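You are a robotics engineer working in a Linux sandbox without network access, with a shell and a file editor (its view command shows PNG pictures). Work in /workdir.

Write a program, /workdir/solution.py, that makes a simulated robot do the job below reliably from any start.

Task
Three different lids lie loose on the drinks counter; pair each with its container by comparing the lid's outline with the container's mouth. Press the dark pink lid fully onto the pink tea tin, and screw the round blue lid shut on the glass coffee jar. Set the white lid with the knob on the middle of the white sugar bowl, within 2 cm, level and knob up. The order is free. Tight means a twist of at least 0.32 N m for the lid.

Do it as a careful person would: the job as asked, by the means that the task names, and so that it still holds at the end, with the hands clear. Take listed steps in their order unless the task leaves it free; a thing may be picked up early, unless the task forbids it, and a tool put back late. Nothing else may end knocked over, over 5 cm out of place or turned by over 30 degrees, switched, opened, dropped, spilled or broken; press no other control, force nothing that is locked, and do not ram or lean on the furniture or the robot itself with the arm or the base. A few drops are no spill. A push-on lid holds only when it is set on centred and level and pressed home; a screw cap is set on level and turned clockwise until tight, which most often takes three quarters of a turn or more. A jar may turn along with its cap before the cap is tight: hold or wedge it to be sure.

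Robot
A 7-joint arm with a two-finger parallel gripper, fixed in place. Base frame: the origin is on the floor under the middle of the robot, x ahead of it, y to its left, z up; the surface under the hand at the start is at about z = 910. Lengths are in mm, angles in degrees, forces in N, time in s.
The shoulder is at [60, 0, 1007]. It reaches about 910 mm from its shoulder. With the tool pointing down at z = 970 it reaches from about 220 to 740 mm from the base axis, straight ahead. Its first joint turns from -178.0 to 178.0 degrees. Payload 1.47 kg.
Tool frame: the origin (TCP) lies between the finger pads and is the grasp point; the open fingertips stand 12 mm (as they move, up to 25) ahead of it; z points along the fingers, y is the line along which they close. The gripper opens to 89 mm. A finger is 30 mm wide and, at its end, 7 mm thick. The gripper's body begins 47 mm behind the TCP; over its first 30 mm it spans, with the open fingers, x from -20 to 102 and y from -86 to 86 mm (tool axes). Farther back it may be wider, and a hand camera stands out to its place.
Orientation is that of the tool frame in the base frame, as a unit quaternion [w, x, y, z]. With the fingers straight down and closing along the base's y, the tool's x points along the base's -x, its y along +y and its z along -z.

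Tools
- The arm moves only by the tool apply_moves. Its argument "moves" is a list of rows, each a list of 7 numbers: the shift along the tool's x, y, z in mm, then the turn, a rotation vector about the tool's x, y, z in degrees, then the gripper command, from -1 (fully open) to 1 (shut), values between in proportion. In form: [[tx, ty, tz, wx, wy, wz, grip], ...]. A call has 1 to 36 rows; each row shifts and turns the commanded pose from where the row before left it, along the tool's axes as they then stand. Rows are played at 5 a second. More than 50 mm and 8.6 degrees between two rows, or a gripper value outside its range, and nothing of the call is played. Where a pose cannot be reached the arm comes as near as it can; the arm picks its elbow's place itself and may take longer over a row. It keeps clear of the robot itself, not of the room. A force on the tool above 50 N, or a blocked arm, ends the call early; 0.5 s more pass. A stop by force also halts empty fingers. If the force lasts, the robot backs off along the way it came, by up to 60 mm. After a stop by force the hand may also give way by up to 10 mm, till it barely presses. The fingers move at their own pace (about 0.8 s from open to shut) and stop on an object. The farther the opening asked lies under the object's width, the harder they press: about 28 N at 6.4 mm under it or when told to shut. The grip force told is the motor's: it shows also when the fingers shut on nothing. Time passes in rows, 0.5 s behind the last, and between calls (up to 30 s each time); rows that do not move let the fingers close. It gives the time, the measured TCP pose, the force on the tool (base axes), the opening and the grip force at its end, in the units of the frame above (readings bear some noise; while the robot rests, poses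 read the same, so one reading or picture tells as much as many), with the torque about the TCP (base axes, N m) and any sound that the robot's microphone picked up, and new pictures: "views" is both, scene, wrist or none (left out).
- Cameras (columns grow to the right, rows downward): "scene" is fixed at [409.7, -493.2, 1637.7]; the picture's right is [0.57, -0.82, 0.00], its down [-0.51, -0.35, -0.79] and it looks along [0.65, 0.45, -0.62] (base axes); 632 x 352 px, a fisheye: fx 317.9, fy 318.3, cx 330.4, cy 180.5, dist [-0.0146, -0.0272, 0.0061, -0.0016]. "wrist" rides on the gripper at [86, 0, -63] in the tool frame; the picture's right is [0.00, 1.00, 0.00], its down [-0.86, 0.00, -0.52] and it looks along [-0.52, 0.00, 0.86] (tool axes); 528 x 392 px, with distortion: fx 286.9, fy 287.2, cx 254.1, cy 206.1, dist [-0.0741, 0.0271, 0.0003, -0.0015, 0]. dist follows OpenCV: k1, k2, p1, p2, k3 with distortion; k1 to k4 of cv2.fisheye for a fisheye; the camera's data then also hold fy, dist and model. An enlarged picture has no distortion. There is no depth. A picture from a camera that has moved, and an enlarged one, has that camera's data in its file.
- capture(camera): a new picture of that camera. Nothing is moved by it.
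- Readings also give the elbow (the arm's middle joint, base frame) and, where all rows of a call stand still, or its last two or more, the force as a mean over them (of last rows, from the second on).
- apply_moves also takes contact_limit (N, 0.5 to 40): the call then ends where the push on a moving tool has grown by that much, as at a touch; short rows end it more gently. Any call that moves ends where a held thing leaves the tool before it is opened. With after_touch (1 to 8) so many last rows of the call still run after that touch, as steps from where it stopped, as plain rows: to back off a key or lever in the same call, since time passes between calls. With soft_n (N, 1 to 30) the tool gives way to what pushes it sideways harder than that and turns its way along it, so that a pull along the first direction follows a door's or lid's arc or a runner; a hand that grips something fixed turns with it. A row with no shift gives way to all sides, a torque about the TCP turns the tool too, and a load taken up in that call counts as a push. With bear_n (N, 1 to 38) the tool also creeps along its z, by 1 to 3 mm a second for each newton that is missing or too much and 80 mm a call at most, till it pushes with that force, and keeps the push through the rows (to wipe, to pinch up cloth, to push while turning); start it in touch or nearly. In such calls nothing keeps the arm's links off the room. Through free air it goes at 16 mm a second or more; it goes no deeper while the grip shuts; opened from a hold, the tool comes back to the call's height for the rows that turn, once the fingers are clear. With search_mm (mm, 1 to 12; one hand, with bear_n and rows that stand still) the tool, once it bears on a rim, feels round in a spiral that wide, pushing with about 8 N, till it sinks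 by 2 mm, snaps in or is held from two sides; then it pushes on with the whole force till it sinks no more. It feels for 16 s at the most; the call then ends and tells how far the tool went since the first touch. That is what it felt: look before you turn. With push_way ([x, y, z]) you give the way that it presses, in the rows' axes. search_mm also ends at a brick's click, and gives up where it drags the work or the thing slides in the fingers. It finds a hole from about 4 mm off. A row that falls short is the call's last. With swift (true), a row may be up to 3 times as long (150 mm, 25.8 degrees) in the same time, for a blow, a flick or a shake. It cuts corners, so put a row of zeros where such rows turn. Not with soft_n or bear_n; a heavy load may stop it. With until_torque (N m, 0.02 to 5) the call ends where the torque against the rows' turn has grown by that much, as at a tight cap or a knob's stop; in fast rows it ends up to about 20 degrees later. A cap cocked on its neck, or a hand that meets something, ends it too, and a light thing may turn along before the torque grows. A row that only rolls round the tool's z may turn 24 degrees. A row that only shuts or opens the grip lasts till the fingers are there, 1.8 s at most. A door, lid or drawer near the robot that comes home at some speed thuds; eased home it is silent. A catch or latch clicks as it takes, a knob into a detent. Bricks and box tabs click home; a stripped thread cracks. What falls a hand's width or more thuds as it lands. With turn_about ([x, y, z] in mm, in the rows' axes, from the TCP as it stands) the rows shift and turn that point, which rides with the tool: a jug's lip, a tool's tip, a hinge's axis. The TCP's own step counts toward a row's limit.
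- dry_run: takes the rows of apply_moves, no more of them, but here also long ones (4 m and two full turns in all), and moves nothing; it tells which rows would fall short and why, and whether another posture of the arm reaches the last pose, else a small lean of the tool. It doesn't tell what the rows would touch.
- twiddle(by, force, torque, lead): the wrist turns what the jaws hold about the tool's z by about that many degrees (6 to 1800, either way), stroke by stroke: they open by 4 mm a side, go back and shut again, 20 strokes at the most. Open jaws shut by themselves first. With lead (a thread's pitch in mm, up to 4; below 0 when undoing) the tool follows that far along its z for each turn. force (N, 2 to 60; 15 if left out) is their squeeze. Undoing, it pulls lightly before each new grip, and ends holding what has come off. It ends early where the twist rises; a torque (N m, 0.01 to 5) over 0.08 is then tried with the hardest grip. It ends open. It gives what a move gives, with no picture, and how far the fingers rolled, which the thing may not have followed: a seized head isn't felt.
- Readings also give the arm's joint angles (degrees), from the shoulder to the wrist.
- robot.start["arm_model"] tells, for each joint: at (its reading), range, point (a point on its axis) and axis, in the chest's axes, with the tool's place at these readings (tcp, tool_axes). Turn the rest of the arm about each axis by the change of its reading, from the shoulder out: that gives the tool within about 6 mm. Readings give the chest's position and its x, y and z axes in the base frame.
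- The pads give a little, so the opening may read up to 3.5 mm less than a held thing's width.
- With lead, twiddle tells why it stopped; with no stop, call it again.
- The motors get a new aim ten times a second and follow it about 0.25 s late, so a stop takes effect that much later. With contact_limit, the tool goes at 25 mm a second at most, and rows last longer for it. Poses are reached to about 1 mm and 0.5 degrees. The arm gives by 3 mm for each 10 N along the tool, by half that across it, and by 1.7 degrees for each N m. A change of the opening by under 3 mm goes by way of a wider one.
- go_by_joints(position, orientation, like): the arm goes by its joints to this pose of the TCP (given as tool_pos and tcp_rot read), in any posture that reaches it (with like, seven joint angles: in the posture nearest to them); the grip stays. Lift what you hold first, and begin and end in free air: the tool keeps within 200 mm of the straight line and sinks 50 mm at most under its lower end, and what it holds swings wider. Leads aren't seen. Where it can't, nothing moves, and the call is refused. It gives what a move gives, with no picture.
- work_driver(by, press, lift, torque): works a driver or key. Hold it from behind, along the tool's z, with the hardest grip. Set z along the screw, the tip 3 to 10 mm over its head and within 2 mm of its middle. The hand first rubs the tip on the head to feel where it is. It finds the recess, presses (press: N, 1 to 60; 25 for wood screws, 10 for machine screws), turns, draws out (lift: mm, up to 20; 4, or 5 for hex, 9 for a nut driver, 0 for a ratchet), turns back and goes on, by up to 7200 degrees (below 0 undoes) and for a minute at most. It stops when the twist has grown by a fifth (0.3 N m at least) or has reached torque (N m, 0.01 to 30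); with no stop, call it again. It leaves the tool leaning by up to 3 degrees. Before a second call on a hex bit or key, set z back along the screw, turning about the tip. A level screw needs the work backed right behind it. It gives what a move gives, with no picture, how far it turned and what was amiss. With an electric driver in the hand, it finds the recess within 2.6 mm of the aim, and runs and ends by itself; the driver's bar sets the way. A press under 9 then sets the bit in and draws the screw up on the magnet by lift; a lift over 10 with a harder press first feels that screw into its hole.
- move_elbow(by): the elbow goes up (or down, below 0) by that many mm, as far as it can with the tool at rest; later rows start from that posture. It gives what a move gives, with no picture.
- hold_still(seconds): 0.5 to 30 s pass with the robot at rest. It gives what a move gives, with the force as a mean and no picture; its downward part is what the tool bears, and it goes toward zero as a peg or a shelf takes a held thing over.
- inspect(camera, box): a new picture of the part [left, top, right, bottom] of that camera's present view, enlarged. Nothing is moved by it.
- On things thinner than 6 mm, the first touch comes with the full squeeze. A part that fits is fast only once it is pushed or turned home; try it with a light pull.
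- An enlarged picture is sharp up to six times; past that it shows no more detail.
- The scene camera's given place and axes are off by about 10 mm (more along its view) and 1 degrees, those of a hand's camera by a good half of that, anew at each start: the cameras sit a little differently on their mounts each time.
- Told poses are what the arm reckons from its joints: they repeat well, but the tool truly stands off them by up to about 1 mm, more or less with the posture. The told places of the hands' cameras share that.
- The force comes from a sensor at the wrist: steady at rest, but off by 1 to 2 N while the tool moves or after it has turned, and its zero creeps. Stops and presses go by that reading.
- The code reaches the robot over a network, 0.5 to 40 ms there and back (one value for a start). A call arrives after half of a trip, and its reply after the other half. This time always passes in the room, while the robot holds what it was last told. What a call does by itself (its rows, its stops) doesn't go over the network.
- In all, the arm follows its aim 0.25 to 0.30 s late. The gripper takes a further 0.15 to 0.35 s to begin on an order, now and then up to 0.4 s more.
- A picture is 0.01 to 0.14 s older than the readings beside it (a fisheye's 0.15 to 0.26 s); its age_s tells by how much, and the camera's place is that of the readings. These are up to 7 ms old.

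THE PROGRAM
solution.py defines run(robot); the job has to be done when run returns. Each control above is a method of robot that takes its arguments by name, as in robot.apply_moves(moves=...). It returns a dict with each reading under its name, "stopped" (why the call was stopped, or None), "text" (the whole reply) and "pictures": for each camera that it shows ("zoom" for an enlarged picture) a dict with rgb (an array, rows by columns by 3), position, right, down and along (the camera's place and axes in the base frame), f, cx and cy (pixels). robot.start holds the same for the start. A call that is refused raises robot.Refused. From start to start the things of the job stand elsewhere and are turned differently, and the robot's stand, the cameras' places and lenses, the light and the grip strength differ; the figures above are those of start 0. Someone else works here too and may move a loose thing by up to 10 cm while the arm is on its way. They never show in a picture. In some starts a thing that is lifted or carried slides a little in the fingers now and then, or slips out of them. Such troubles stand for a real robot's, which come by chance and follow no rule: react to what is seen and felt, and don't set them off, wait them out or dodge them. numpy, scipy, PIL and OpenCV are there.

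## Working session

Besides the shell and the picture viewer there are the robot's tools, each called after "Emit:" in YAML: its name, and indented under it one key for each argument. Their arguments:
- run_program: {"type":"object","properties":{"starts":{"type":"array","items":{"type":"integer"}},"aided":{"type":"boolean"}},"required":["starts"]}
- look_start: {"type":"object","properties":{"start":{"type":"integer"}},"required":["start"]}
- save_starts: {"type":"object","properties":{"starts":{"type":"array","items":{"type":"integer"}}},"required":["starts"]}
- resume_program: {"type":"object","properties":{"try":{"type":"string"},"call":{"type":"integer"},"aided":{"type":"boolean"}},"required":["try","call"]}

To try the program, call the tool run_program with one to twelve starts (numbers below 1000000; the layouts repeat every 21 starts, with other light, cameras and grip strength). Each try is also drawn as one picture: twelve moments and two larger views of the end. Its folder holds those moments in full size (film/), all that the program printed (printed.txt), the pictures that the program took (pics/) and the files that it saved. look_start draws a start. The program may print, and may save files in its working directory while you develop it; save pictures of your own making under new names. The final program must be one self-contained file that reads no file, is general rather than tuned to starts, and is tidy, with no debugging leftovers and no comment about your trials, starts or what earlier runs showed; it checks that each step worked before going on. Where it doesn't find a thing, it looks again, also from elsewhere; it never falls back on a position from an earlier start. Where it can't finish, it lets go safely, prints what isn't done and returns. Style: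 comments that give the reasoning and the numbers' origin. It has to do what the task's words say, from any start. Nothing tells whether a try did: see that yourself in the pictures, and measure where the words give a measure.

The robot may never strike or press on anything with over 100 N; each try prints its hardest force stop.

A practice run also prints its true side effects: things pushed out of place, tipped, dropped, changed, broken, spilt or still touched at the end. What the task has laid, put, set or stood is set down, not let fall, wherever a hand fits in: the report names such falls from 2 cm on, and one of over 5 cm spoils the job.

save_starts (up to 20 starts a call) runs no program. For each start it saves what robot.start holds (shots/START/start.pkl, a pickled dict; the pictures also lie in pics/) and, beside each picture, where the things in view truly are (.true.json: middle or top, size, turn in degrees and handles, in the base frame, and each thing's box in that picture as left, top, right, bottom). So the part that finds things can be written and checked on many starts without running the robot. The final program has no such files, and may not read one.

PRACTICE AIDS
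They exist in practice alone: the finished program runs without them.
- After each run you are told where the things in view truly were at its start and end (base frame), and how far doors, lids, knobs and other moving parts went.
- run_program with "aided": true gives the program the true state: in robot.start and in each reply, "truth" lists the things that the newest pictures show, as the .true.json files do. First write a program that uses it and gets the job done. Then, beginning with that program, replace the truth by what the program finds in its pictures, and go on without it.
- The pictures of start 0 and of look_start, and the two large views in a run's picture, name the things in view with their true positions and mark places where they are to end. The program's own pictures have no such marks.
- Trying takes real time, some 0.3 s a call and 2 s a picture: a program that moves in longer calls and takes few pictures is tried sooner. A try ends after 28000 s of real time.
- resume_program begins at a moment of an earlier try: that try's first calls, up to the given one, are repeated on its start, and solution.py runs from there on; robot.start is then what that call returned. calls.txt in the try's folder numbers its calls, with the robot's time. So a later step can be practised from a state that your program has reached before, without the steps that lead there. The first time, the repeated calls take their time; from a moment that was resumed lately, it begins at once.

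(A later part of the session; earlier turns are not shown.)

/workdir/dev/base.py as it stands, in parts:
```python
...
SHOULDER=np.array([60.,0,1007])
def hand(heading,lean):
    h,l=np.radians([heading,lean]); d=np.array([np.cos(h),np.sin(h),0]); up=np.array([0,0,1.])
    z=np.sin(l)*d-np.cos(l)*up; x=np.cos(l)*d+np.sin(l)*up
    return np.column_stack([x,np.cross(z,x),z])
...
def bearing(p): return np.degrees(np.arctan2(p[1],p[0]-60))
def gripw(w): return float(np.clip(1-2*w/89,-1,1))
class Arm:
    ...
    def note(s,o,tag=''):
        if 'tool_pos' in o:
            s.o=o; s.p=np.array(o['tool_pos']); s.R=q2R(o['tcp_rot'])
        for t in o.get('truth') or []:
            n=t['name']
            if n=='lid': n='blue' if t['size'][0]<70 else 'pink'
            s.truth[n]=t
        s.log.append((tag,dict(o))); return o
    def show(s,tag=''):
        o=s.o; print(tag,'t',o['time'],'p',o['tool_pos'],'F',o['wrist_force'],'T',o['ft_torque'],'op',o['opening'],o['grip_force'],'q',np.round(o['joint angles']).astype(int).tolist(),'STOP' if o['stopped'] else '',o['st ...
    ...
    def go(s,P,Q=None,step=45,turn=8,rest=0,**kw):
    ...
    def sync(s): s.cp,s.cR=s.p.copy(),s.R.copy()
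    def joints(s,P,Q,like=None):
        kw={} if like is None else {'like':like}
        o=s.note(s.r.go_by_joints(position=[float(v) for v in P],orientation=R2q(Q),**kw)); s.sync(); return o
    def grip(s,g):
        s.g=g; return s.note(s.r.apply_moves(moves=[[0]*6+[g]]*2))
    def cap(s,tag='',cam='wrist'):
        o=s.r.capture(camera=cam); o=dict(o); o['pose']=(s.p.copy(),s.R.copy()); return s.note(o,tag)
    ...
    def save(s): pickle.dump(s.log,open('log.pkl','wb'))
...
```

View /workdir/dev/m.png

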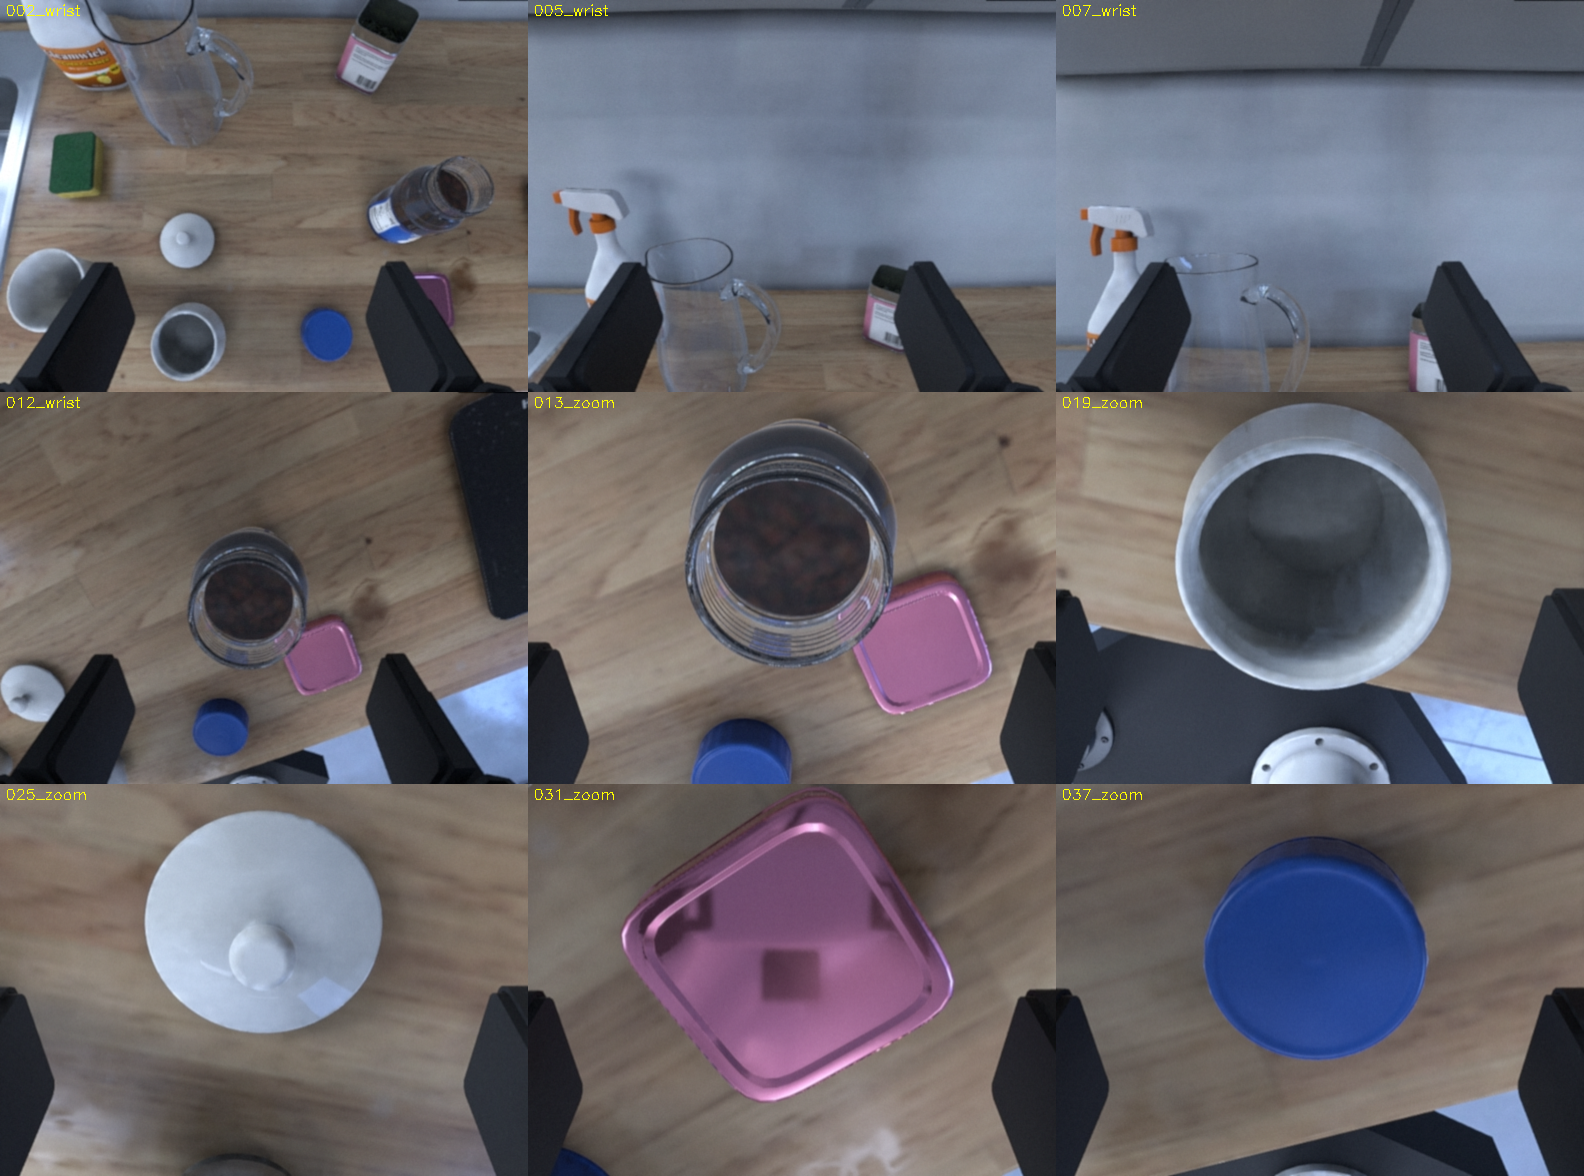

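```bash
cd /workdir; cat > dev/cab.py <<'E'
import pickle,numpy as np,cv2
log=pickle.load(open('runs/003_start1/log.pkl','rb'))
def ray(p,u,v):
    K=np.array([[p['f'],0,p['cx']],[0,p.get('fy',p['f']),p['cy']],[0,0,1]])
    pt=np.array([[[u,v]]],float)
    x,y=(cv2.fisheye.undistortPoints(pt,K,np.array(p['dist'])) if p.get('model')=='fisheye' else cv2.undistortPoints(pt,K,np.array(p['dist'])))[0,0]
    return p['right']*x+p['down']*y+p['along']
n=np.array([1,1,0])/2**.5
ups=[o['pictures']['wrist'] for t,o in log if t=='up']
for p,vc,vt in zip(ups,(289,347),(12,71)):
    r=ray(p,290,vc); P=p['position']+r*(910-p['position'][2])/r[2]; w=P@n
    r=ray(p,260,vt); Q=p['position']+r*(w-p['position']@n)/(r@n); print(w,Q[2])
for s,uvs,wall in((4,[(316,147),(560,215),(180,112)],0),(0,[(100,104),(210,79)],0),(5,[(200,267),(322,215)],0),(2,[(57,115),(478,35)],0)):
    p=pickle.load(open(f'shots/{s}/start.pkl','rb'))['pictures']['scene']
    for u,v in uvs:
        r=ray(p,u,v); print(s,[round((p['position']+r*(z-p['position'][2])/r[2])@n) for z in (1380,1400,1410,1420,1450)])
for t,o in log:
    if o.get('stopped') or 'leant' in o['text']: print(o['text'])
E
python3 dev/cab.py
```

```text
908.2300864221663 1427.8034771843745
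907.0524113087561 1431.5631005932028
4 [643, 624, 615, 605, 576]
4 [645, 625, 616, 606, 577]
4 [649, 629, 619, 609, 580]
0 [720, 660, 630, 599, 509]
0 [743, 680, 649, 618, 525]
5 [676, 623, 597, 571, 492]
5 [781, 709, 673, 637, 528]
2 [694, 633, 602, 572, 480]
2 [656, 603, 576, 549, 470]
time: 15.3
tool_pos: [531.7, 184.3, 1127.9]
tcp_rot: [-0.031, 0.972, 0.187, 0.14]
wrist_force: [-0.4, 0.6, -0.2]
ft_torque: [-0.06, -0.07, -0.05]
opening: 88.8
grip_force: 0.1
joint angles: [-139.2, -34.3, 132.9, 48.5, -150.0, -89.2, 165.0]
elbow: [232.1, 98.1, 1229.0]
joints allow a turn about the tool's z of: [10.0, -350.0]
the forearm leant on something, up to 60 N
chest position: [0.0, 0.2, 1006.9]
chest axes: [[1.0, 0.0, 0.0], [0.0, 1.0, 0.0], [0.0, 0.0, 1.0]]
hardest press of base, trunk or arm so far: 59 N
stops so far: 1
stopped in row 2: the arm was blocked; the commanded pose is now the measured one
time: 25.6
tool_pos: [299.5, 373.5, 1178.8]
tcp_rot: [-0.061, 0.869, 0.478, 0.112]
wrist_force: [-0.3, -0.2, 0.0]
ft_torque: [0.04, -0.05, -0.02]
opening: 88.8
grip_force: 0.0
joint angles: [-91.6, -26.7, 119.5, 55.3, -151.1, -95.2, 162.4]
elbow: [110.1, 152.9, 1257.1]
joints allow a turn about the tool's z of: [10.0, -350.0]
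the forearm leant on something, up to 98 N
chest position: [0.0, 0.2, 1006.9]
chest axes: [[1.0, 0.0, 0.0], [0.0, 1.0, 0.0], [0.0, 0.0, 1.0]]
hardest press of base, trunk or arm so far: 59 N
stops so far: 2
stopped in row 3: the arm was blocked; the commanded pose is now the measured one
time: 27.2
tool_pos: [304.4, 381.1, 994.9]
tcp_rot: [-0.063, 0.87, 0.476, 0.111]
wrist_force: [0.2, -0.2, -0.4]
ft_torque: [0.03, 0.0, -0.01]
opening: 88.8
grip_force: 0.2
joint angles: [-67.3, -29.4, 100.8, 98.1, -142.4, -65.0, 148.3]
elbow: [49.0, 159.9, 1257.1]
joints allow a turn about the tool's z of: [50.0, -350.0]
the forearm leant on something, up to 6 N
chest position: [0.0, 0.2, 1006.9]
chest axes: [[1.0, 0.0, 0.0], [0.0, 1.0, 0.0], [0.0, 0.0, 1.0]]
hardest press of base, trunk or arm so far: 59 N
stops so far: 2
time: 29.2
tool_pos: [305.2, 381.6, 1160.0]
tcp_rot: [-0.062, 0.871, 0.475, 0.113]
wrist_force: [-0.2, -0.2, -0.4]
ft_torque: [0.03, -0.05, -0.03]
opening: 88.8
grip_force: 0.0
joint angles: [-86.1, -31.0, 106.7, 60.0, -142.8, -94.0, 157.4]
elbow: [99.0, 167.0, 1250.1]
joints allow a turn about the tool's z of: [20.0, -350.0]
the forearm leant on something, up to 19 N
chest position: [0.0, 0.2, 1006.9]
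chest axes: [[1.0, 0.0, 0.0], [0.0, 1.0, 0.0], [0.0, 0.0, 1.0]]
hardest press of base, trunk or arm so far: 59 N
stops so far: 3
stopped in row 5: the arm was blocked; the commanded pose is now the measured one
```

```bash
cd /workdir; cat >> dev/base.py <<'E'
def home(a,b):
    d=np.array([np.cos(np.radians(b)),np.sin(np.radians(b)),0]); P=SHOULDER+d*440; P[2]=1190
    a.joints(P,hand(b,50),like=[b,-40,0,120,0,45,0]); a.cap('survey')
def T(a,n,z=None):
    c=np.array(a.truth[n]['centre'])
    if z: c[2]=z
    return c
def tr(a,*ns):
    a.cap()
    for n in ns: print('   truth',n,[a.truth[n][k] for k in('centre','yaw','tilt','foot_top_z')])
UP=np.array([0,0,1.])
E
cat > dev/e2.py <<'E'
def run(robot):
    a=Arm(robot)
    try:
        home(a,45)
        c=T(a,'blue',934); R=hand(bearing(c),0)
        a.go(c+UP*200,R); a.go(c+UP*30); a.go(c,step=10); a.grip(1); a.show('grip'); tr(a,'blue')
        a.go(c+UP*190); a.show('lift'); tr(a,'blue')
        j=T(a,'coffee jar',1073+24); R=hand(bearing(j)+150,0)
        a.go(j+UP*25,R); a.go(j+UP*3,rest=3); a.show('over'); tr(a,'blue','coffee jar')
        a.go(j-UP*25,step=2,contact_limit=4); a.show('touch'); tr(a,'blue','coffee jar')
        for k in range(10):
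            o=a.note(robot.apply_moves(moves=[[0,0,0,0,0,6,1]]*5,bear_n=8)); a.show('turn'); tr(a,'blue','coffee jar')
    finally: a.save()
E
cat dev/base.py dev/e2.py > solution.py
```

```text
(no output)
```

Emit:
run_program:
  starts: [1]
  aided: true

```text
start 1: the program ran to its end; ended at 37 s after 34 calls; force stops 0; side effects: coffee jar/cap is still touched; picture: runs/004_start1/film.png
truly, at the start (base frame, mm): tea tin middle [711.0, 388.0, 966.0], turned -167.0 degrees; sugar bowl lid middle [305.0, 382.0, 928.0], turned 134.0 degrees; sugar bowl middle [226.0, 279.0, 942.0], turned 173.0 degrees; coffee jar middle [544.0, 192.0, 991.0], turned -30.0 degrees; lid middle [353.0, 156.0, 923.0], turned 135.0 degrees; lid middle [480.0, 86.0, 919.0], turned 135.0 degrees
truly, at the end (base frame, mm): tea tin middle [711.0, 388.0, 966.0], turned -167.0 degrees; sugar bowl lid middle [305.0, 382.0, 928.0], turned 134.0 degrees; sugar bowl middle [226.0, 279.0, 942.0], turned 173.0 degrees; coffee jar middle [546.0, 191.0, 991.0], turned -84.0 degrees; lid middle [546.0, 191.0, 1064.0], turned -22.0 degrees; lid middle [480.0, 86.0, 919.0], turned 135.0 degrees; kitchen scale middle [721.0, -57.0, 919.0], turned -45.0 degrees; water jug middle [451.0, 510.0, 1015.0], turned -65.0 degrees
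truly, parts that move: spray bottle trigger turns from 0 (shut) to 20 (open) degrees: -0 at the start, -0 to -0 on the way, -0 at the end; kitchen scale tare button slides from 0 (shut) to 2 (open) mm: -0 at the start, -0 to -0 on the way, -0 at the end
7.5 q [27, 9, -6, 88, 1, 83, -61]   {"joints allow a turn about the tool's z of": [240.0, -110.0]}
   truth blue [[544.0, 192.0, 1066.0], -172.0, 1, [1052.0, 1079.0]]
   truth coffee jar [[544.0, 192.0, 992.0], -34.0, 0, [910.0, 1074.0]]
turn t 26.9 p [543.9, 192.4, 1075.9] F [-0.9, -1.0, 7.9] T [0.16, 0.21, 0.0] op 65.2 28.0 q [28, 8, -7, 89, 2, 82, -31]   {"joints allow a turn about the tool's z of": [210.0, -140.0]}
   truth blue [[545.0, 192.0, 1065.0], 158.0, 0, [1052.0, 1079.0]]
   truth coffee jar [[545.0, 192.0, 992.0], -34.0, 0, [910.0, 1073.0]]
turn t 28.5 p [543.4, 192.4, 1075.5] F [-1.2, -1.0, 7.6] T [0.13, 0.04, 0.04] op 65.2 28.1 q [29, 8, -8, 90, 2, 82, -1]   {"joints allow a turn about the tool's z of": [180.0, -170.0]}
   truth blue [[544.0, 193.0, 1065.0], 128.0, 0, [1052.0, 1078.0]]
   truth coffee jar [[544.0, 192.0, 992.0], -36.0, 0, [910.0, 1073.0]]
turn t 30.1 p [543.3, 194.5, 1075.1] F [-0.3, 1.5, 6.4] T [0.12, -0.18, 0.05] op 65.2 27.7 q [30, 8, -10, 90, 2, 81, 29]   {"joints allow a turn about the tool's z of": [150.0, -200.0]}
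   truth blue [[544.0, 194.0, 1065.0], 98.0, 0, [1052.0, 1078.0]]
   truth coffee jar [[544.0, 194.0, 992.0], -42.0, 0, [910.0, 1073.0]]
turn t 31.7 p [544.7, 192.7, 1074.9] F [1.1, -0.3, 7.7] T [0.0, -0.19, 0.05] op 65.2 28.0 q [32, 8, -11, 90, 2, 81, 59]   {"joints allow a turn about the tool's z of": [120.0, -230.0]}
   truth blue [[546.0, 192.0, 1064.0], 68.0, 0, [1051.0, 1077.0]]
   truth coffee jar [[546.0, 192.0, 991.0], -49.0, 0, [910.0, 1073.0]]
turn t 33.5 p [544.7, 192.9, 1074.6] F [-0.3, -1.2, 9.0] T [0.07, -0.07, 0.05] op 65.2 27.8 q [33, 8, -12, 90, 2, 81, 89]   {"joints allow a turn about the tool's z of": [90.0, -260.0]}
   truth blue [[546.0, 192.0, 1064.0], 38.0, 0, [1051.0, 1077.0]]
   truth coffee jar [[546.0, 192.0, 991.0], -50.0, 0, [910.0, 1073.0]]
turn t 35.0 p [545.8, 192.6, 1074.4] F [3.5, -0.8, 7.5] T [-0.09, -0.26, 0.04] op 65.2 27.1 q [34, 8, -14, 90, 2, 81, 119]   {"joints allow a turn about the tool's z of": [60.0, -290.0]}
   truth blue [[547.0, 192.0, 1064.0], 8.0, 0, [1051.0, 1077.0]]
   truth coffee jar [[547.0, 192.0, 992.0], -58.0, 0, [910.0, 1073.0]]
turn t 36.6 p [545.6, 191.7, 1074.2] F [2.3, -1.7, 8.8] T [-0.32, -0.14, 0.11] op 65.2 27.0 q [35, 8, -15, 90, 2, 81, 148]   {"joints allow a turn about the tool's z of": [30.0, -320.0]}
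   truth blue [[546.0, 191.0, 1064.0], -22.0, 0, [1051.0, 1077.0]]
   truth coffee jar [[546.0, 191.0, 991.0], -84.0, 0, [910.0, 1073.0]]
```

```bash
cd /workdir; cat > dev/pr.sh <<'E'
#!/bin/bash
# print the output of the last N runs
for d in $(ls -d /workdir/runs/* | sort -V | tail -${1:-1}); do echo "== $d"; sed -e "s/\"joints allow a turn about the tool's z of\": \[[^]]*\],\? \?//" -e 's/\.0\b//g' -e 's/, /,/g' -e 's/  {}//' $d/printed.txt | cut -c1-${2:-330}; done
E
chmod +x dev/pr.sh; dev/pr.sh
```

```text
== /workdir/runs/004_start1
grip t 10 p [351.8,156.4,933.7] F [-0.2,0,-0.2] T [0.01,-0.04,-0.02] op 64.8 27.8 q [18,-26,9,147,5,58,-4]   {'mean force': [-0.26,-0.24,-0.05],}
   truth blue [[353,157,923],135,0,[910,936]]
lift t 11.6 p [353,155.8,1122.9] F [-0.3,-0.1,-0.3] T [0.01,-0.05,-0.03] op 64.8 27.7 q [18,-27,7,117,4,90,-4] 
   truth blue [[354,156,1112],135,0,[1099,1126]]
over t 17.2 p [543.7,192.5,1099.2] F [-0.3,-0.3,0.2] T [0.04,-0.04,0] op 64.8 27.6 q [24,9,-3,84,0,87,-150]   {'mean force': [-0.03,0.08,-0.26],}
   truth blue [[544,192,1089],-82,0,[1076,1102]]
   truth coffee jar [[544,192,991],-30,0,[910,1073]]
touch t 20.3 p [543.3,192.6,1077.2] F [0.2,0.2,0.6] T [-0.19,0.1,0.01] op 64.8 27.4 q [24,9,-2,88,0,83,-150] STOP stopped in row 13: the force on the tool changed by as much as was asked; the commanded pose now lies on the row's line,as far along as the tool got {'stopped in row 13': "the force on the tool changed by as much as 
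   truth blue [[544,193,1067],-82,0,[1053,1080]]
   truth coffee jar [[544,193,992],-30,0,[910,1073]]
turn t 21.9 p [543.6,191.5,1076.7] F [0,-1.7,8.9] T [-0.35,0.38,0.06] op 64.8 28.1 q [25,9,-4,88,0,83,-120] 
   truth blue [[544,191,1066],-112,0,[1053,1080]]
   truth coffee jar [[544,192,992],-34,0,[910,1074]]
turn t 23.5 p [543.7,191.5,1076.4] F [0.5,-1.6,6.2] T [-0.23,0.28,0.04] op 64.8 27.9 q [26,9,-5,88,1,83,-91] 
   truth blue [[544,192,1066],-142,0,[1053,1079]]
   truth coffee jar [[544,192,992],-34,0,[910,1073]]
turn t 25.1 p [543.4,192.5,1076.3] F [-1.1,-1.9,8.1] T [-0.07,0.47,0.05] op 64.8 27.5 q [27,9,-6,88,1,83,-61] 
   truth blue [[544,192,1066],-172,1,[1052,1079]]
   truth coffee jar [[544,192,992],-34,0,[910,1074]]
turn t 26.9 p [543.9,192.4,1075.9] F [-0.9,-1,7.9] T [0.16,0.21,0] op 65.2 28 q [28,8,-7,89,2,82,-31] 
   truth blue [[545,192,1065],158,0,[1052,1079]]
   truth coffee jar [[545,192,992],-34,0,[910,1073]]
turn t 28.5 p [543.4,192.4,1075.5] F [-1.2,-1,7.6] T [0.13,0.04,0.04] op 65.2 28.1 q [29,8,-8,90,2,82,-1] 
   truth blue [[544,193,1065],128,0,[1052,1078]]
   truth coffee jar [[544,192,992],-36,0,[910,1073]]
turn t 30.1 p [543.3,194.5,1075.1] F [-0.3,1.5,6.4] T [0.12,-0.18,0.05] op 65.2 27.7 q [30,8,-10,90,2,81,29] 
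   truth blue [[544,194,1065],98,0,[1052,1078]]
   truth coffee jar [[544,194,992],-42,0,[910,1073]]
turn t 31.7 p [544.7,192.7,1074.9] F [1.1,-0.3,7.7] T [0,-0.19,0.05] op 65.2 28 q [32,8,-11,90,2,81,59] 
   truth blue [[546,192,1064],68,0,[1051,1077]]
   truth coffee jar [[546,192,991],-49,0,[910,1073]]
turn t 33.5 p [544.7,192.9,1074.6] F [-0.3,-1.2,9] T [0.07,-0.07,0.05] op 65.2 27.8 q [33,8,-12,90,2,81,89] 
   truth blue [[546,192,1064],38,0,[1051,1077]]
   truth coffee jar [[546,192,991],-50,0,[910,1073]]
turn t 35 p [545.8,192.6,1074.4] F [3.5,-0.8,7.5] T [-0.09,-0.26,0.04] op 65.2 27.1 q [34,8,-14,90,2,81,119] 
   truth blue [[547,192,1064],8,0,[1051,1077]]
   truth coffee jar [[547,192,992],-58,0,[910,1073]]
turn t 36.6 p [545.6,191.7,1074.2] F [2.3,-1.7,8.8] T [-0.32,-0.14,0.11] op 65.2 27 q [35,8,-15,90,2,81,148] 
   truth blue [[546,191,1064],-22,0,[1051,1077]]
   truth coffee jar [[546,191,991],-84,0,[910,1073]]
```

```bash
cd /workdir; cat > dev/e3.py <<'E'
def run(robot):
    a=Arm(robot)
    try:
        a.grip(-1); a.show('open'); a.go(a.p,hand(bearing(a.p)+90,0),rest=3); a.show(); a.grip(1); a.show('grip'); tr(a,'blue','coffee jar')
        for f in (15,25,25,38,38,38):
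            o=a.note(robot.apply_moves(moves=[[0,0,0,0,0,0,1]]*5,bear_n=f)); a.show('bear')
            o=a.note(robot.apply_moves(moves=[[0,0,0,0,0,3,1]]*8,bear_n=f)); a.show('turn'); tr(a,'blue','coffee jar')
        print(o['text'])
    finally: a.save(); print(' '*1800)
E
cat dev/base.py dev/e3.py > solution.py
```

```text
(no output)
```

Emit:
resume_program:
  try: "004_start1"
  call: 33
  aided: true

```text
start 1: the program ran to its end; ended at 57 s after 22 calls; force stops 0; side effects: coffee jar is still touched; picture: runs/005_start1/film.png
truly, at the start (base frame, mm): tea tin middle [711.0, 388.0, 966.0], turned -167.0 degrees; sugar bowl lid middle [305.0, 382.0, 928.0], turned 134.0 degrees; sugar bowl middle [226.0, 279.0, 942.0], turned 173.0 degrees; coffee jar middle [544.0, 192.0, 991.0], turned -30.0 degrees; lid middle [353.0, 156.0, 923.0], turned 135.0 degrees; lid middle [480.0, 86.0, 919.0], turned 135.0 degrees
truly, at the end (base frame, mm): tea tin middle [711.0, 388.0, 966.0], turned -167.0 degrees; sugar bowl lid middle [305.0, 382.0, 928.0], turned 134.0 degrees; sugar bowl middle [240.0, 292.0, 942.0], turned 169.0 degrees; coffee jar middle [545.0, 192.0, 991.0], turned -84.0 degrees; lid middle [545.0, 192.0, 1064.0], turned -22.0 degrees; lid middle [480.0, 86.0, 919.0], turned 135.0 degrees; kitchen scale middle [721.0, -57.0, 919.0], turned -45.0 degrees; water jug middle [451.0, 510.0, 1015.0], turned -65.0 degrees; kitchen scale tare button middle [699.0, -156.0, 929.0], slid to -0.0 (shut 0.0, open 2.0); paper cup middle [169.0, 425.0, 965.0], turned -25.0 degrees
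truly, parts that move: spray bottle trigger turns from 0 (shut) to 20 (open) degrees: -0 at the start, -0 to -0 on the way, -0 at the end; left drinks counter cupboard door turns from 0 (shut) to 94 (open) degrees: 0 at the start, 0 to 0 on the way, 0 at the end; kitchen scale tare button slides from 0 (shut) to 2 (open) mm: -0 at the start, -0 to -0 on the way, -0 at the end
1064.0], -22.0, 0, [1051.0, 1077.0]]
   truth coffee jar [[545.0, 192.0, 991.0], -84.0, 0, [910.0, 1073.0]]
time: 56.9
tool_pos: [540.8, 192.4, 1054.7]
tcp_rot: [0.011, 0.162, 0.987, 0.005]
wrist_force: [5.0, 1.3, 35.5]
ft_torque: [0.08, -0.21, 0.07]
opening: 67.2
grip_force: 28.2
joint angles: [63.9, 89.2, -137.1, 88.2, 92.0, 136.0, 175.3]
elbow: [221.1, 247.0, 1049.2]
out of reach, approached as far as the arm can: row 1 (row 1: joint 7 at its end (1 is at the shoulder); short by 0.0 mm and 3.0 degrees)
joints allow a turn about the tool's z of: [0.0, -350.0]
chest position: [-0.4, -0.0, 1006.9]
chest axes: [[1.0, 0.0, 0.0005], [0.0, 1.0, 0.0002], [-0.0005, -0.0002, 1.0]]
stops so far: 1
```

```bash
cd /workdir; dev/pr.sh
```

```text
== /workdir/runs/005_start1
open t 38.4 p [545.8,191.6,1074.3] F [0.5,0.1,-0.4] T [-0.01,0.06,-0.01] op 88.8 0.1 q [35,8,-15,90,2,81,148]   {'mean force': [0.45,0.05,-0.42],}
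 t 42 p [543,192.3,1067.8] F [0.1,0.2,-0.1] T [-0.04,0.01,0] op 88.8 0 q [66,81,-130,82,84,132,175]   {'out of reach,approached as far as the arm can': 'row 10 (row 10: joint 7 at its end (1 is at the shoulder); short by 0 mm and 6 degrees)',}
grip t 44.3 p [543.1,192.1,1068.1] F [0.4,0.7,2.9] T [-0.08,0.05,0.01] op 65.2 28.5 q [66,81,-130,82,84,132,175]   {'mean force': [0.35,0.4,1.14],}
   truth blue [[546,191,1064],-22,0,[1051,1077]]
   truth coffee jar [[546,191,991],-84,0,[910,1073]]
bear t 45.9 p [542.9,192,1068] F [1.6,1.6,15.9] T [0.03,0.11,-0.01] op 65.2 28 q [66,81,-130,83,84,131,175]   {'mean force': [1.29,1.52,12.72],}
turn t 46.7 p [543,191.8,1068] F [1.3,0.9,14.3] T [-0.08,0.04,0.12] op 65.2 27.4 q [66,81,-130,83,84,131,176]   {'out of reach,approached as far as the arm can': 'row 1 (row 1: joint 7 at its end (1 is at the shoulder); short by 0 mm and 2 degrees)',}
   truth blue [[546,191,1064],-23,0,[1051,1077]]
   truth coffee jar [[546,191,991],-84,0,[910,1073]]
bear t 47.4 p [542.7,192.7,1068] F [0.8,0.2,0.9] T [-0.08,0.02,0] op 65.2 27.3 q [65,83,-133,83,87,134,176] STOP stopped in row 1: the arm was blocked (upper arm on something outside); the commanded pose is now the measured one {'the upper arm leant on something,up to 30 N': '','stops so far': 1,'stopped in row 1': 'the arm was 
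turn t 48.2 p [542.7,192.6,1068] F [0.4,0.3,0.2] T [-0.13,0.04,0.01] op 65.2 27.8 q [65,83,-133,83,87,134,176]   {'out of reach,approached as far as the arm can': 'row 1 (row 1: joint 7 at its end (1 is at the shoulder); short by 0 mm and 3 degrees)','stops so far': 1}
   truth blue [[546,192,1064],-23,0,[1051,1077]]
   truth coffee jar [[546,192,992],-84,0,[910,1073]]
bear t 49.8 p [542.2,192.7,1067.6] F [1.9,3.8,24.9] T [-0.06,0.03,-0.05] op 65.2 27.8 q [66,84,-133,85,87,133,176]   {'mean force': [1.54,2.52,18.71],'stops so far': 1}
turn t 50.6 p [542,192.7,1067.5] F [3.8,2.6,25.7] T [0.06,-0.02,-0.04] op 65.2 27.9 q [66,84,-133,85,87,133,176]   {'out of reach,approached as far as the arm can': 'row 1 (row 1: joint 7 at its end (1 is at the shoulder); short by 0 mm and 2 degrees)','stops so far': 1}
   truth blue [[546,192,1064],-23,0,[1051,1077]]
   truth coffee jar [[546,192,992],-84,0,[910,1073]]
bear t 52.2 p [541.7,192.6,1058.5] F [1.2,3.7,33] T [-0.13,0.08,-0.12] op 64.8 27.7 q [66,86,-134,87,88,133,176]   {'mean force': [1.92,3.91,29.89],'stops so far': 1}
turn t 52.9 p [541.6,192.6,1058.5] F [3.6,2.7,34.7] T [-0.13,-0.02,0.05] op 64.8 28 q [66,86,-134,87,88,133,176]   {'out of reach,approached as far as the arm can': 'row 1 (row 1: joint 7 at its end (1 is at the shoulder); short by 0 mm and 3 degrees)','stops so far': 1}
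   truth blue [[545,192,1064],-22,0,[1051,1077]]
   truth coffee jar [[545,192,991],-84,0,[910,1073]]
bear t 54.5 p [541.3,192.3,1057.9] F [4.8,4.1,36.6] T [0.01,-0.12,0.03] op 65.2 27.4 q [66,86,-134,87,88,132,175]   {'mean force': [4.74,4.01,36.67],'stops so far': 1}
turn t 55.3 p [541.2,192.4,1057.2] F [4,2.4,38.4] T [0.07,-0.16,0.06] op 65.7 27.9 q [66,86,-133,88,88,132,175]   {'out of reach,approached as far as the arm can': 'row 1 (row 1: joint 7 at its end (1 is at the shoulder); short by 0 mm and 3 degrees)','stops so far': 1}
   truth blue [[545,192,1064],-22,0,[1051,1077]]
   truth coffee jar [[545,192,991],-84,0,[910,1073]]
bear t 56.1 p [540.8,192.4,1054.7] F [4.7,1.7,35.2] T [0.02,-0.24,0.08] op 67.2 27.8 q [64,89,-137,88,92,136,175]   {'out of reach,approached as far as the arm can': 'row 1 (row 1: joint 7 at its end (1 is at the shoulder); short by 0 mm and 0 degrees)','stops so far': 1}
turn t 56.9 p [540.8,192.4,1054.7] F [5,1.3,35.5] T [0.08,-0.21,0.07] op 67.2 28.2 q [64,89,-137,88,92,136,175]   {'out of reach,approached as far as the arm can': 'row 1 (row 1: joint 7 at its end (1 is at the shoulder); short by 0 mm and 3 degrees)','stops so far': 1}
   truth blue [[545,192,1064],-22,0,[1051,1077]]
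   truth coffee jar [[545,192,991],-84,0,[910,1073]]
time: 56.9
tool_pos: [540.8,192.4,1054.7]
tcp_rot: [0.011,0.162,0.987,0.005]
wrist_force: [5,1.3,35.5]
ft_torque: [0.08,-0.21,0.07]
opening: 67.2
grip_force: 28.2
joint angles: [63.9,89.2,-137.1,88.2,92,136,175.3]
elbow: [221.1,247,1049.2]
out of reach,approached as far as the arm can: row 1 (row 1: joint 7 at its end (1 is at the shoulder); short by 0 mm and 3 degrees)
joints allow a turn about the tool's z of: [0,-350]
chest position: [-0.4,-0,1006.9]
chest axes: [[1,0,0.0005],[0,1,0.0002],[-0.0005,-0.0002,1]]
stops so far: 1
                                                                                                                                                                                                                                                                                                                                          
```

```bash
cd /workdir; cat > dev/e3.py <<'E'
def run(robot):
    a=Arm(robot)
    try:
        a.grip(-1); a.note(robot.apply_moves(moves=[[0,0,0,0,0,-20,-1]]*14+[[0,0,0,0,0,0,-1]]*2)); a.sync(); a.go([546,191,1074]); a.grip(1); a.show('grip'); tr(a,'blue','coffee jar')
        for f in (15,22,28,28):
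            o=a.note(robot.apply_moves(moves=[[0,0,0,0,0,0,1]]*5,bear_n=f)); a.show('bear')
            o=a.note(robot.apply_moves(moves=[[0,0,0,0,0,3,1]]*8,bear_n=f)); a.show('turn'); tr(a,'blue','coffee jar')
        a.sync(); a.grip(-1); a.sync(); a.go([546,191,1105]); a.grip(gripw(44)); a.go(a.cp-UP*15,step=2,contact_limit=4); a.show('touch')
        for f in (30,38,38,38):
            o=a.note(robot.apply_moves(moves=[[0,0,0,0,0,0,a.g]]*5,bear_n=f)); a.show('bear')
            o=a.note(robot.apply_moves(moves=[[0,0,0,0,0,3,a.g]]*8,bear_n=f)); a.show('turn'); tr(a,'blue','coffee jar')
    finally: a.save(); print('\n'*1800)
E
sed -i 's/| cut -c1/| grep -v "^ *$" | cut -c1/' dev/pr.sh
cat dev/base.py dev/e3.py > solution.py
```

```text
(no output)
```

Emit:
resume_program:
  try: "004_start1"
  call: 33
  aided: true

```text
start 1: the program ran to its end; ended at 81 s after 33 calls; force stops 0; side effects: coffee jar is still touched; picture: runs/006_start1/film.png
truly, at the start (base frame, mm): tea tin middle [711.0, 388.0, 966.0], turned -167.0 degrees; sugar bowl lid middle [305.0, 382.0, 928.0], turned 134.0 degrees; sugar bowl middle [226.0, 279.0, 942.0], turned 173.0 degrees; coffee jar middle [544.0, 192.0, 991.0], turned -30.0 degrees; lid middle [353.0, 156.0, 923.0], turned 135.0 degrees; lid middle [480.0, 86.0, 919.0], turned 135.0 degrees
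truly, at the end (base frame, mm): tea tin middle [711.0, 388.0, 966.0], turned -167.0 degrees; sugar bowl lid middle [305.0, 382.0, 928.0], turned 134.0 degrees; sugar bowl middle [226.0, 279.0, 942.0], turned 173.0 degrees; coffee jar middle [554.0, 190.0, 991.0], turned 97.0 degrees; lid middle [554.0, 190.0, 1064.0], turned 153.0 degrees; lid middle [480.0, 86.0, 919.0], turned 135.0 degrees; kitchen scale middle [721.0, -57.0, 919.0], turned -45.0 degrees; water jug middle [451.0, 510.0, 1015.0], turned -65.0 degrees
truly, parts that move: kitchen scale tare button slides from 0 (shut) to 2 (open) mm: -0 at the start, -0 to -0 on the way, -0 at the end
40.0, -210.0]}
   truth blue [[554.0, 191.0, 1064.0], 177.0, 0, [1051.0, 1077.0]]
   truth coffee jar [[554.0, 191.0, 991.0], 121.0, 0, [910.0, 1073.0]]
bear t 78.7 p [549.5, 191.7, 1050.0] F [0.3, -0.1, 37.6] T [-0.05, -0.16, 0.28] op 68.5 27.7 q [24, 7, -3, 95, 1, 75, 37]   {'mean force': [0.32, -0.08, 37.38], "joints allow a turn about the tool's z of": [140.0, -210.0]}
turn t 80.8 p [549.1, 192.2, 1044.8] F [1.2, -0.4, 34.2] T [-0.1, -0.17, 0.34] op 71.5 28.0 q [26, 7, -4, 96, 0, 75, 61]   {"joints allow a turn about the tool's z of": [110.0, -240.0]}
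   truth blue [[554.0, 190.0, 1064.0], 153.0, 0, [1051.0, 1077.0]]
   truth coffee jar [[554.0, 190.0, 991.0], 97.0, 0, [910.0, 1073.0]]
```

```bash
cd /workdir; dev/pr.sh
```

```text
== /workdir/runs/006_start1
grip t 45.1 p [545.8,190.8,1073.9] F [0.3,0.4,0.1] T [-0.04,0.05,0] op 65.2 27.2 q [18,9,4,89,0,83,-130]   {'mean force': [0.3,0.23,0.09],}
   truth blue [[546,191,1064],-22,0,[1051,1077]]
   truth coffee jar [[546,191,991],-84,0,[910,1073]]
bear t 46.7 p [545.8,190.8,1073.8] F [-2.9,-1.1,15.4] T [-0.18,0.33,-0.02] op 65.2 27.8 q [18,9,4,89,0,82,-130]   {'mean force': [-2.12,-0.85,12.09],}
turn t 48.9 p [546.8,190.5,1073.6] F [-0.1,-1.8,15.6] T [-0.23,0.21,0.18] op 65.2 27.6 q [19,9,3,89,0,82,-106] 
   truth blue [[547,191,1064],-46,0,[1051,1077]]
   truth coffee jar [[547,191,991],-105,0,[910,1073]]
bear t 50.5 p [546.8,190.6,1073.4] F [-2.4,-2.4,22.3] T [-0.21,0.21,0.14] op 65.2 28.1 q [18,8,3,90,0,81,-106]   {'mean force': [-1.66,-2.36,20.43],}
turn t 52.6 p [547.7,190.6,1073.2] F [0.2,-1.1,21.7] T [-0.2,0.11,0.26] op 65.2 28.1 q [20,8,2,90,0,81,-83] 
   truth blue [[548,191,1064],-70,0,[1051,1077]]
   truth coffee jar [[548,191,991],-128,0,[910,1073]]
bear t 54.2 p [547.7,190.6,1072.8] F [-1.6,-1.6,27.8] T [-0.09,0.19,0.17] op 65.7 27.7 q [19,8,2,90,0,80,-83]   {'mean force': [-1.32,-1.9,26.19],}
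turn t 56.4 p [547.6,192.1,1071.7] F [-0.2,-0.6,27.6] T [0.02,0.17,0.28] op 65.7 27.8 q [21,8,1,91,0,80,-59] 
   truth blue [[549,193,1064],-93,0,[1051,1077]]
   truth coffee jar [[549,193,991],-149,0,[910,1073]]
bear t 58 p [547.7,192.1,1071.6] F [-1.8,-0.5,27.6] T [0.04,0.21,0.19] op 65.7 28.2 q [21,8,1,90,0,80,-59]   {'mean force': [-0.75,-0.62,27.51],}
turn t 60.1 p [548,192.6,1068] F [-1.3,-0.3,25.6] T [0.04,0.06,0.24] op 65.7 28.3 q [22,8,0,91,0,80,-35] 
   truth blue [[549,193,1064],-116,0,[1051,1077]]
   truth coffee jar [[549,193,991],-172,0,[910,1073]]
touch t 65.6 p [545.8,189.2,1084.8] F [0.7,-0.2,0.5] T [0,-0.01,-0.01] op 65.7 28 q [21,9,0,87,0,84,-35] STOP stopped in row 3: the force on the tool changed by as much as was asked; the commanded pose now lies on the row's line,as far along as the tool got {'stopped in row 3': "the force on the tool changed by as much as was as
bear t 67.2 p [545.9,189.7,1082.3] F [-3.4,-2.5,26.1] T [0.09,0.05,0.11] op 65.7 27.9 q [21,8,0,89,0,82,-35]   {'mean force': [-1.87,-2.03,18.12],}
turn t 69.6 p [546.8,191.9,1072.2] F [0.4,1,23.9] T [0.05,-0.11,0.27] op 65.7 27.9 q [22,8,-1,91,0,80,-11] 
   truth blue [[551,194,1064],-137,0,[1051,1077]]
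   truth coffee jar [[551,194,991],168,0,[910,1073]]
bear t 71.2 p [547.1,192.1,1054.9] F [-2.3,0.7,26.4] T [0.03,-0.11,0.06] op 65.2 27.8 q [22,7,-1,94,0,77,-11]   {'mean force': [-1.62,0.89,25.59],}
turn t 73.3 p [548.9,191.7,1053.6] F [-1.6,-1.4,37.1] T [-0.1,-0.12,0.39] op 65.9 27.6 q [23,7,-2,95,0,76,13] 
   truth blue [[553,193,1064],-160,0,[1051,1077]]
   truth coffee jar [[553,193,991],145,0,[910,1073]]
bear t 74.9 p [548.8,191.8,1053.1] F [-1,-0.3,38.1] T [0,-0.08,0.25] op 66.4 27.3 q [23,7,-2,95,0,76,13]   {'mean force': [-1.6,-1.05,37.62],}
turn t 77.1 p [549.4,191.8,1050.9] F [1.1,0.2,36.2] T [-0.15,-0.2,0.38] op 68 28.1 q [24,7,-3,95,0,75,36] 
   truth blue [[554,191,1064],177,0,[1051,1077]]
   truth coffee jar [[554,191,991],121,0,[910,1073]]
bear t 78.7 p [549.5,191.7,1050] F [0.3,-0.1,37.6] T [-0.05,-0.16,0.28] op 68.5 27.7 q [24,7,-3,95,1,75,37]   {'mean force': [0.32,-0.08,37.38],}
turn t 80.8 p [549.1,192.2,1044.8] F [1.2,-0.4,34.2] T [-0.1,-0.17,0.34] op 71.5 28 q [26,7,-4,96,0,75,61] 
   truth blue [[554,190,1064],153,0,[1051,1077]]
   truth coffee jar [[554,190,991],97,0,[910,1073]]
```

```bash
cd /workdir; cat > dev/lg.py <<'E'
import pickle,sys,glob
d=glob.glob(f'/workdir/runs/{int(sys.argv[1]):03d}_*')[0]
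log=pickle.load(open(d+'/log.pkl','rb'))
for i in range(int(sys.argv[2]),min(len(log),int(sys.argv[3]))):
    t,o=log[i]; print(i,t,' | '.join(l for l in o['text'].split('\n') if not l.startswith(('chest','elbow','joints allow'))))
E
python3 dev/lg.py 6 16 23
```

```text
16  time: 60.1 | tool_pos: [548.0, 192.6, 1068.0] | tcp_rot: [-0.001, 0.881, 0.472, 0.013] | wrist_force: [-1.3, -0.3, 25.6] | ft_torque: [0.04, 0.06, 0.24] | opening: 65.7 | grip_force: 28.3 | joint angles: [21.6, 8.0, -0.2, 91.1, 0.3, 79.5, -35.1]
17  taken
18  time: 62.2 | tool_pos: [547.9, 192.6, 1068.1] | tcp_rot: [-0.001, 0.881, 0.472, 0.013] | wrist_force: [-0.1, -0.1, -0.2] | mean force: [0.18, -0.22, -0.03] | ft_torque: [0.02, -0.02, -0.02] | opening: 88.3 | grip_force: 0.0 | joint angles: [21.5, 7.8, -0.1, 91.2, 0.3, 79.5, -35.1]
19  time: 62.9 | tool_pos: [544.9, 189.6, 1084.4] | tcp_rot: [-0.002, 0.883, 0.469, 0.001] | wrist_force: [-0.4, 0.0, -0.3] | ft_torque: [0.0, -0.06, -0.02] | opening: 88.3 | grip_force: 0.2 | joint angles: [21.4, 8.6, -0.1, 87.3, 0.2, 84.1, -34.7]
20  time: 64.5 | tool_pos: [545.4, 189.5, 1084.9] | tcp_rot: [-0.002, 0.883, 0.469, 0.001] | wrist_force: [1.2, -0.6, 0.0] | mean force: [0.72, -0.2, -0.21] | ft_torque: [-0.01, -0.01, -0.03] | opening: 65.7 | grip_force: 28.3 | joint angles: [21.4, 8.6, -0.2, 87.2, 0.2, 84.1, -34.7]
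21  time: 65.6 | tool_pos: [545.8, 189.2, 1084.8] | tcp_rot: [-0.002, 0.883, 0.469, 0.001] | wrist_force: [0.7, -0.2, 0.5] | ft_torque: [0.0, -0.01, -0.01] | opening: 65.7 | grip_force: 28.0 | joint angles: [21.3, 8.7, -0.1, 87.0, 0.3, 84.1, -34.8] | stopped in row 3: the force on the tool changed by as much as was asked; the commanded pose now lies on the row's line, as far along as the tool got
22  time: 67.2 | tool_pos: [545.9, 189.7, 1082.3] | tcp_rot: [-0.002, 0.882, 0.47, 0.014] | wrist_force: [-3.4, -2.5, 26.1] | mean force: [-1.87, -2.03, 18.12] | ft_torque: [0.09, 0.05, 0.11] | opening: 65.7 | grip_force: 27.9 | joint angles: [21.2, 7.5, -0.1, 89.3, 0.5, 81.6, -35.0]
```

```bash
cd /workdir; cat >> dev/base.py <<'E'
def wrist_dist(P,h,l):
    z=hand(h,l)[:,2]; d=np.asarray(P)-246.7*z-SHOULDER; par=d@z
    return np.hypot(np.linalg.norm(d-par*z)-76,par)
class Arm2(Arm):
    def sync(s):
        y=s.R[:,1]; b=bearing(s.p); h=np.degrees(np.arctan2(y[0],-y[1])); s.h=b+(h-b+180)%360-180
        s.l=np.degrees(np.arctan2(s.R[2,0],-s.R[2,2])); s.cp,s.cR=s.p.copy(),s.R.copy()
    def to(s,P,h=None,l=None,step=45,turn=7,rest=0,**kw):
        h=s.h if h is None else h; l=s.l if l is None else l; P=np.array(P,float)
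        n=max(1,int(np.ceil(max(np.linalg.norm(P-s.cp)/step,np.hypot(h-s.h,l-s.l)/turn))))
        poses=[(s.cp+(P-s.cp)*k/n,hand(s.h+(h-s.h)*k/n,s.l+(l-s.l)*k/n)) for k in range(1,n+1)]
        rows=s.rows(poses,50,8.5)+[[0]*6+[s.g]]*rest
        for i in range(0,len(rows),36):
            o=s.note(s.r.apply_moves(moves=rows[i:i+36],**kw))
            if o['stopped']: break
        if o['stopped'] or 'out of reach' in o['text']:
            if o['stopped'] and 'as was asked' in o['stopped'] and h==s.h and l==s.l: s.cp=s.p.copy()
            else: s.show('SHORT'); s.sync()
        else: s.cp,s.cR,s.h,s.l=P,hand(h,l),h,l
        return o
    def F(s): return np.array(s.o.get('mean force',s.o['wrist_force']))
    def tare(s):
        s.note(s.r.hold_still(seconds=0.5)); s.F0=s.F(); s.T0=np.array(s.o['ft_torque'])
    def press(s,f,n=6,c=(0.15,0.15,0.25)):
        for i in range(n):
            e=np.array(s.o['wrist_force'])-s.F0-[0,0,f]
            s.to(s.cp+e*c,rest=1); print('  press',np.round(s.cp-s.p,1),s.p,np.round(s.o['wrist_force']-s.F0,1),np.round(s.o['ft_torque']-s.T0,2),s.o.get('sound',''),s.o['stopped'] or '')
E
cat > dev/e4.py <<'E'
def run(robot):
    a=Arm2(robot)
    try:
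        b=45*np.sign(a.p[1]); home(a,b); L=42
        a.to(a.cp,b,70); a.cap()
        c=T(a,'blue',938); h=bearing(c)+80
        a.to(c+UP*230,h,L); a.show(); a.to(c+UP*30); a.to(c,step=10,rest=2); a.show(); a.grip(1); a.show('grip'); tr(a,'blue')
        a.to(c+UP*230); a.show('lift'); tr(a,'blue')
        j=T(a,'coffee jar',1073+28); b=bearing(j)
        a.to(j+UP*25,b); a.to(j+UP*3,b+25,rest=3); a.show('over'); tr(a,'blue','coffee jar'); a.tare()
        a.to(j-UP*25,step=2,contact_limit=4); a.show('touch'); tr(a,'blue','coffee jar')
        for k in range(6):
            z=a.p.copy()
            a.press(12,3)
            a.to(a.cp,b-25,turn=5,rest=1); a.show('turn'); tr(a,'blue','coffee jar')
            a.press(0,2); a.grip(-1); z[2]-=.5; a.to(z,b+25,rest=2); a.tare(); a.grip(1); a.show('regrip')
    finally: a.save(); print('\n'*1800)
E
cat dev/base.py dev/e4.py > solution.py
```

```text
(no output)
```

Emit:
run_program:
  starts: [11]
  aided: true

```text
start 11: the program ran to its end; ended at 115 s after 83 calls; force stops 0; side effects: none; picture: runs/007_start11/film.png
truly, at the start (base frame, mm): tea tin middle [386.0, -598.0, 966.0], turned 3.0 degrees; sugar bowl lid middle [334.0, -159.0, 928.0], turned 69.0 degrees; sugar bowl middle [320.0, -440.0, 942.0], turned -162.0 degrees; coffee jar middle [598.0, -605.0, 991.0], turned 153.0 degrees; lid middle [197.0, -369.0, 919.0], turned 45.0 degrees; kitchen scale tare button middle [21.0, -523.0, 929.0], slid to -0.0 (shut 0.0, open 2.0); kitchen scale middle [120.0, -544.0, 919.0], turned -135.0 degrees; lid middle [267.0, -242.0, 923.0], turned 45.0 degrees
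truly, at the end (base frame, mm): tea tin middle [386.0, -598.0, 966.0], turned 3.0 degrees; sugar bowl lid middle [334.0, -159.0, 928.0], turned 69.0 degrees; sugar bowl middle [320.0, -440.0, 942.0], turned -162.0 degrees; coffee jar middle [601.0, -608.0, 991.0], turned 103.0 degrees; lid middle [601.0, -608.0, 1065.0], turned 144.0 degrees; water jug middle [620.0, -341.0, 1015.0], turned -155.0 degrees
truly, parts that move: kitchen scale tare button slides from 0 (shut) to 2 (open) mm: -0 at the start, -0 to -0 on the way, -0 at the end
0.1, -0.1, -0.3] T [-0.03, -0.03, 0.0] op 0.0 22.8 q [125, -57, -137, 29, -63, 67, 43]   {"joints allow a turn about the tool's z of": [140.0, -220.0]}
   truth blue [[601.0, -608.0, 1065.0], 144.0, 0, [1052.0, 1078.0]]
   truth coffee jar [[601.0, -608.0, 991.0], 103.0, 0, [910.0, 1073.0]]
  press [ 1.   0.4 -5.5] [ 596.4 -605.4 1108.9] [-0.4  0.2 -0.2] [-0.04 -0.06  0.03]  
  press [ 0.9  0.4 -5.7] [ 596.4 -605.4 1109. ] [-0.3 -0.  -0.3] [-0.03 -0.06  0.02]  
regrip t 115.2 p [594.4, -604.4, 1122.7] F [0.0, -0.3, -0.4] T [0.01, -0.04, 0.03] op 0.0 20.1 q [116, -64, -113, 21, -45, 66, -21]   {'mean force': [0.03, -0.18, -0.43], "joints allow a turn about the tool's z of": [200.0, -150.0]}
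```

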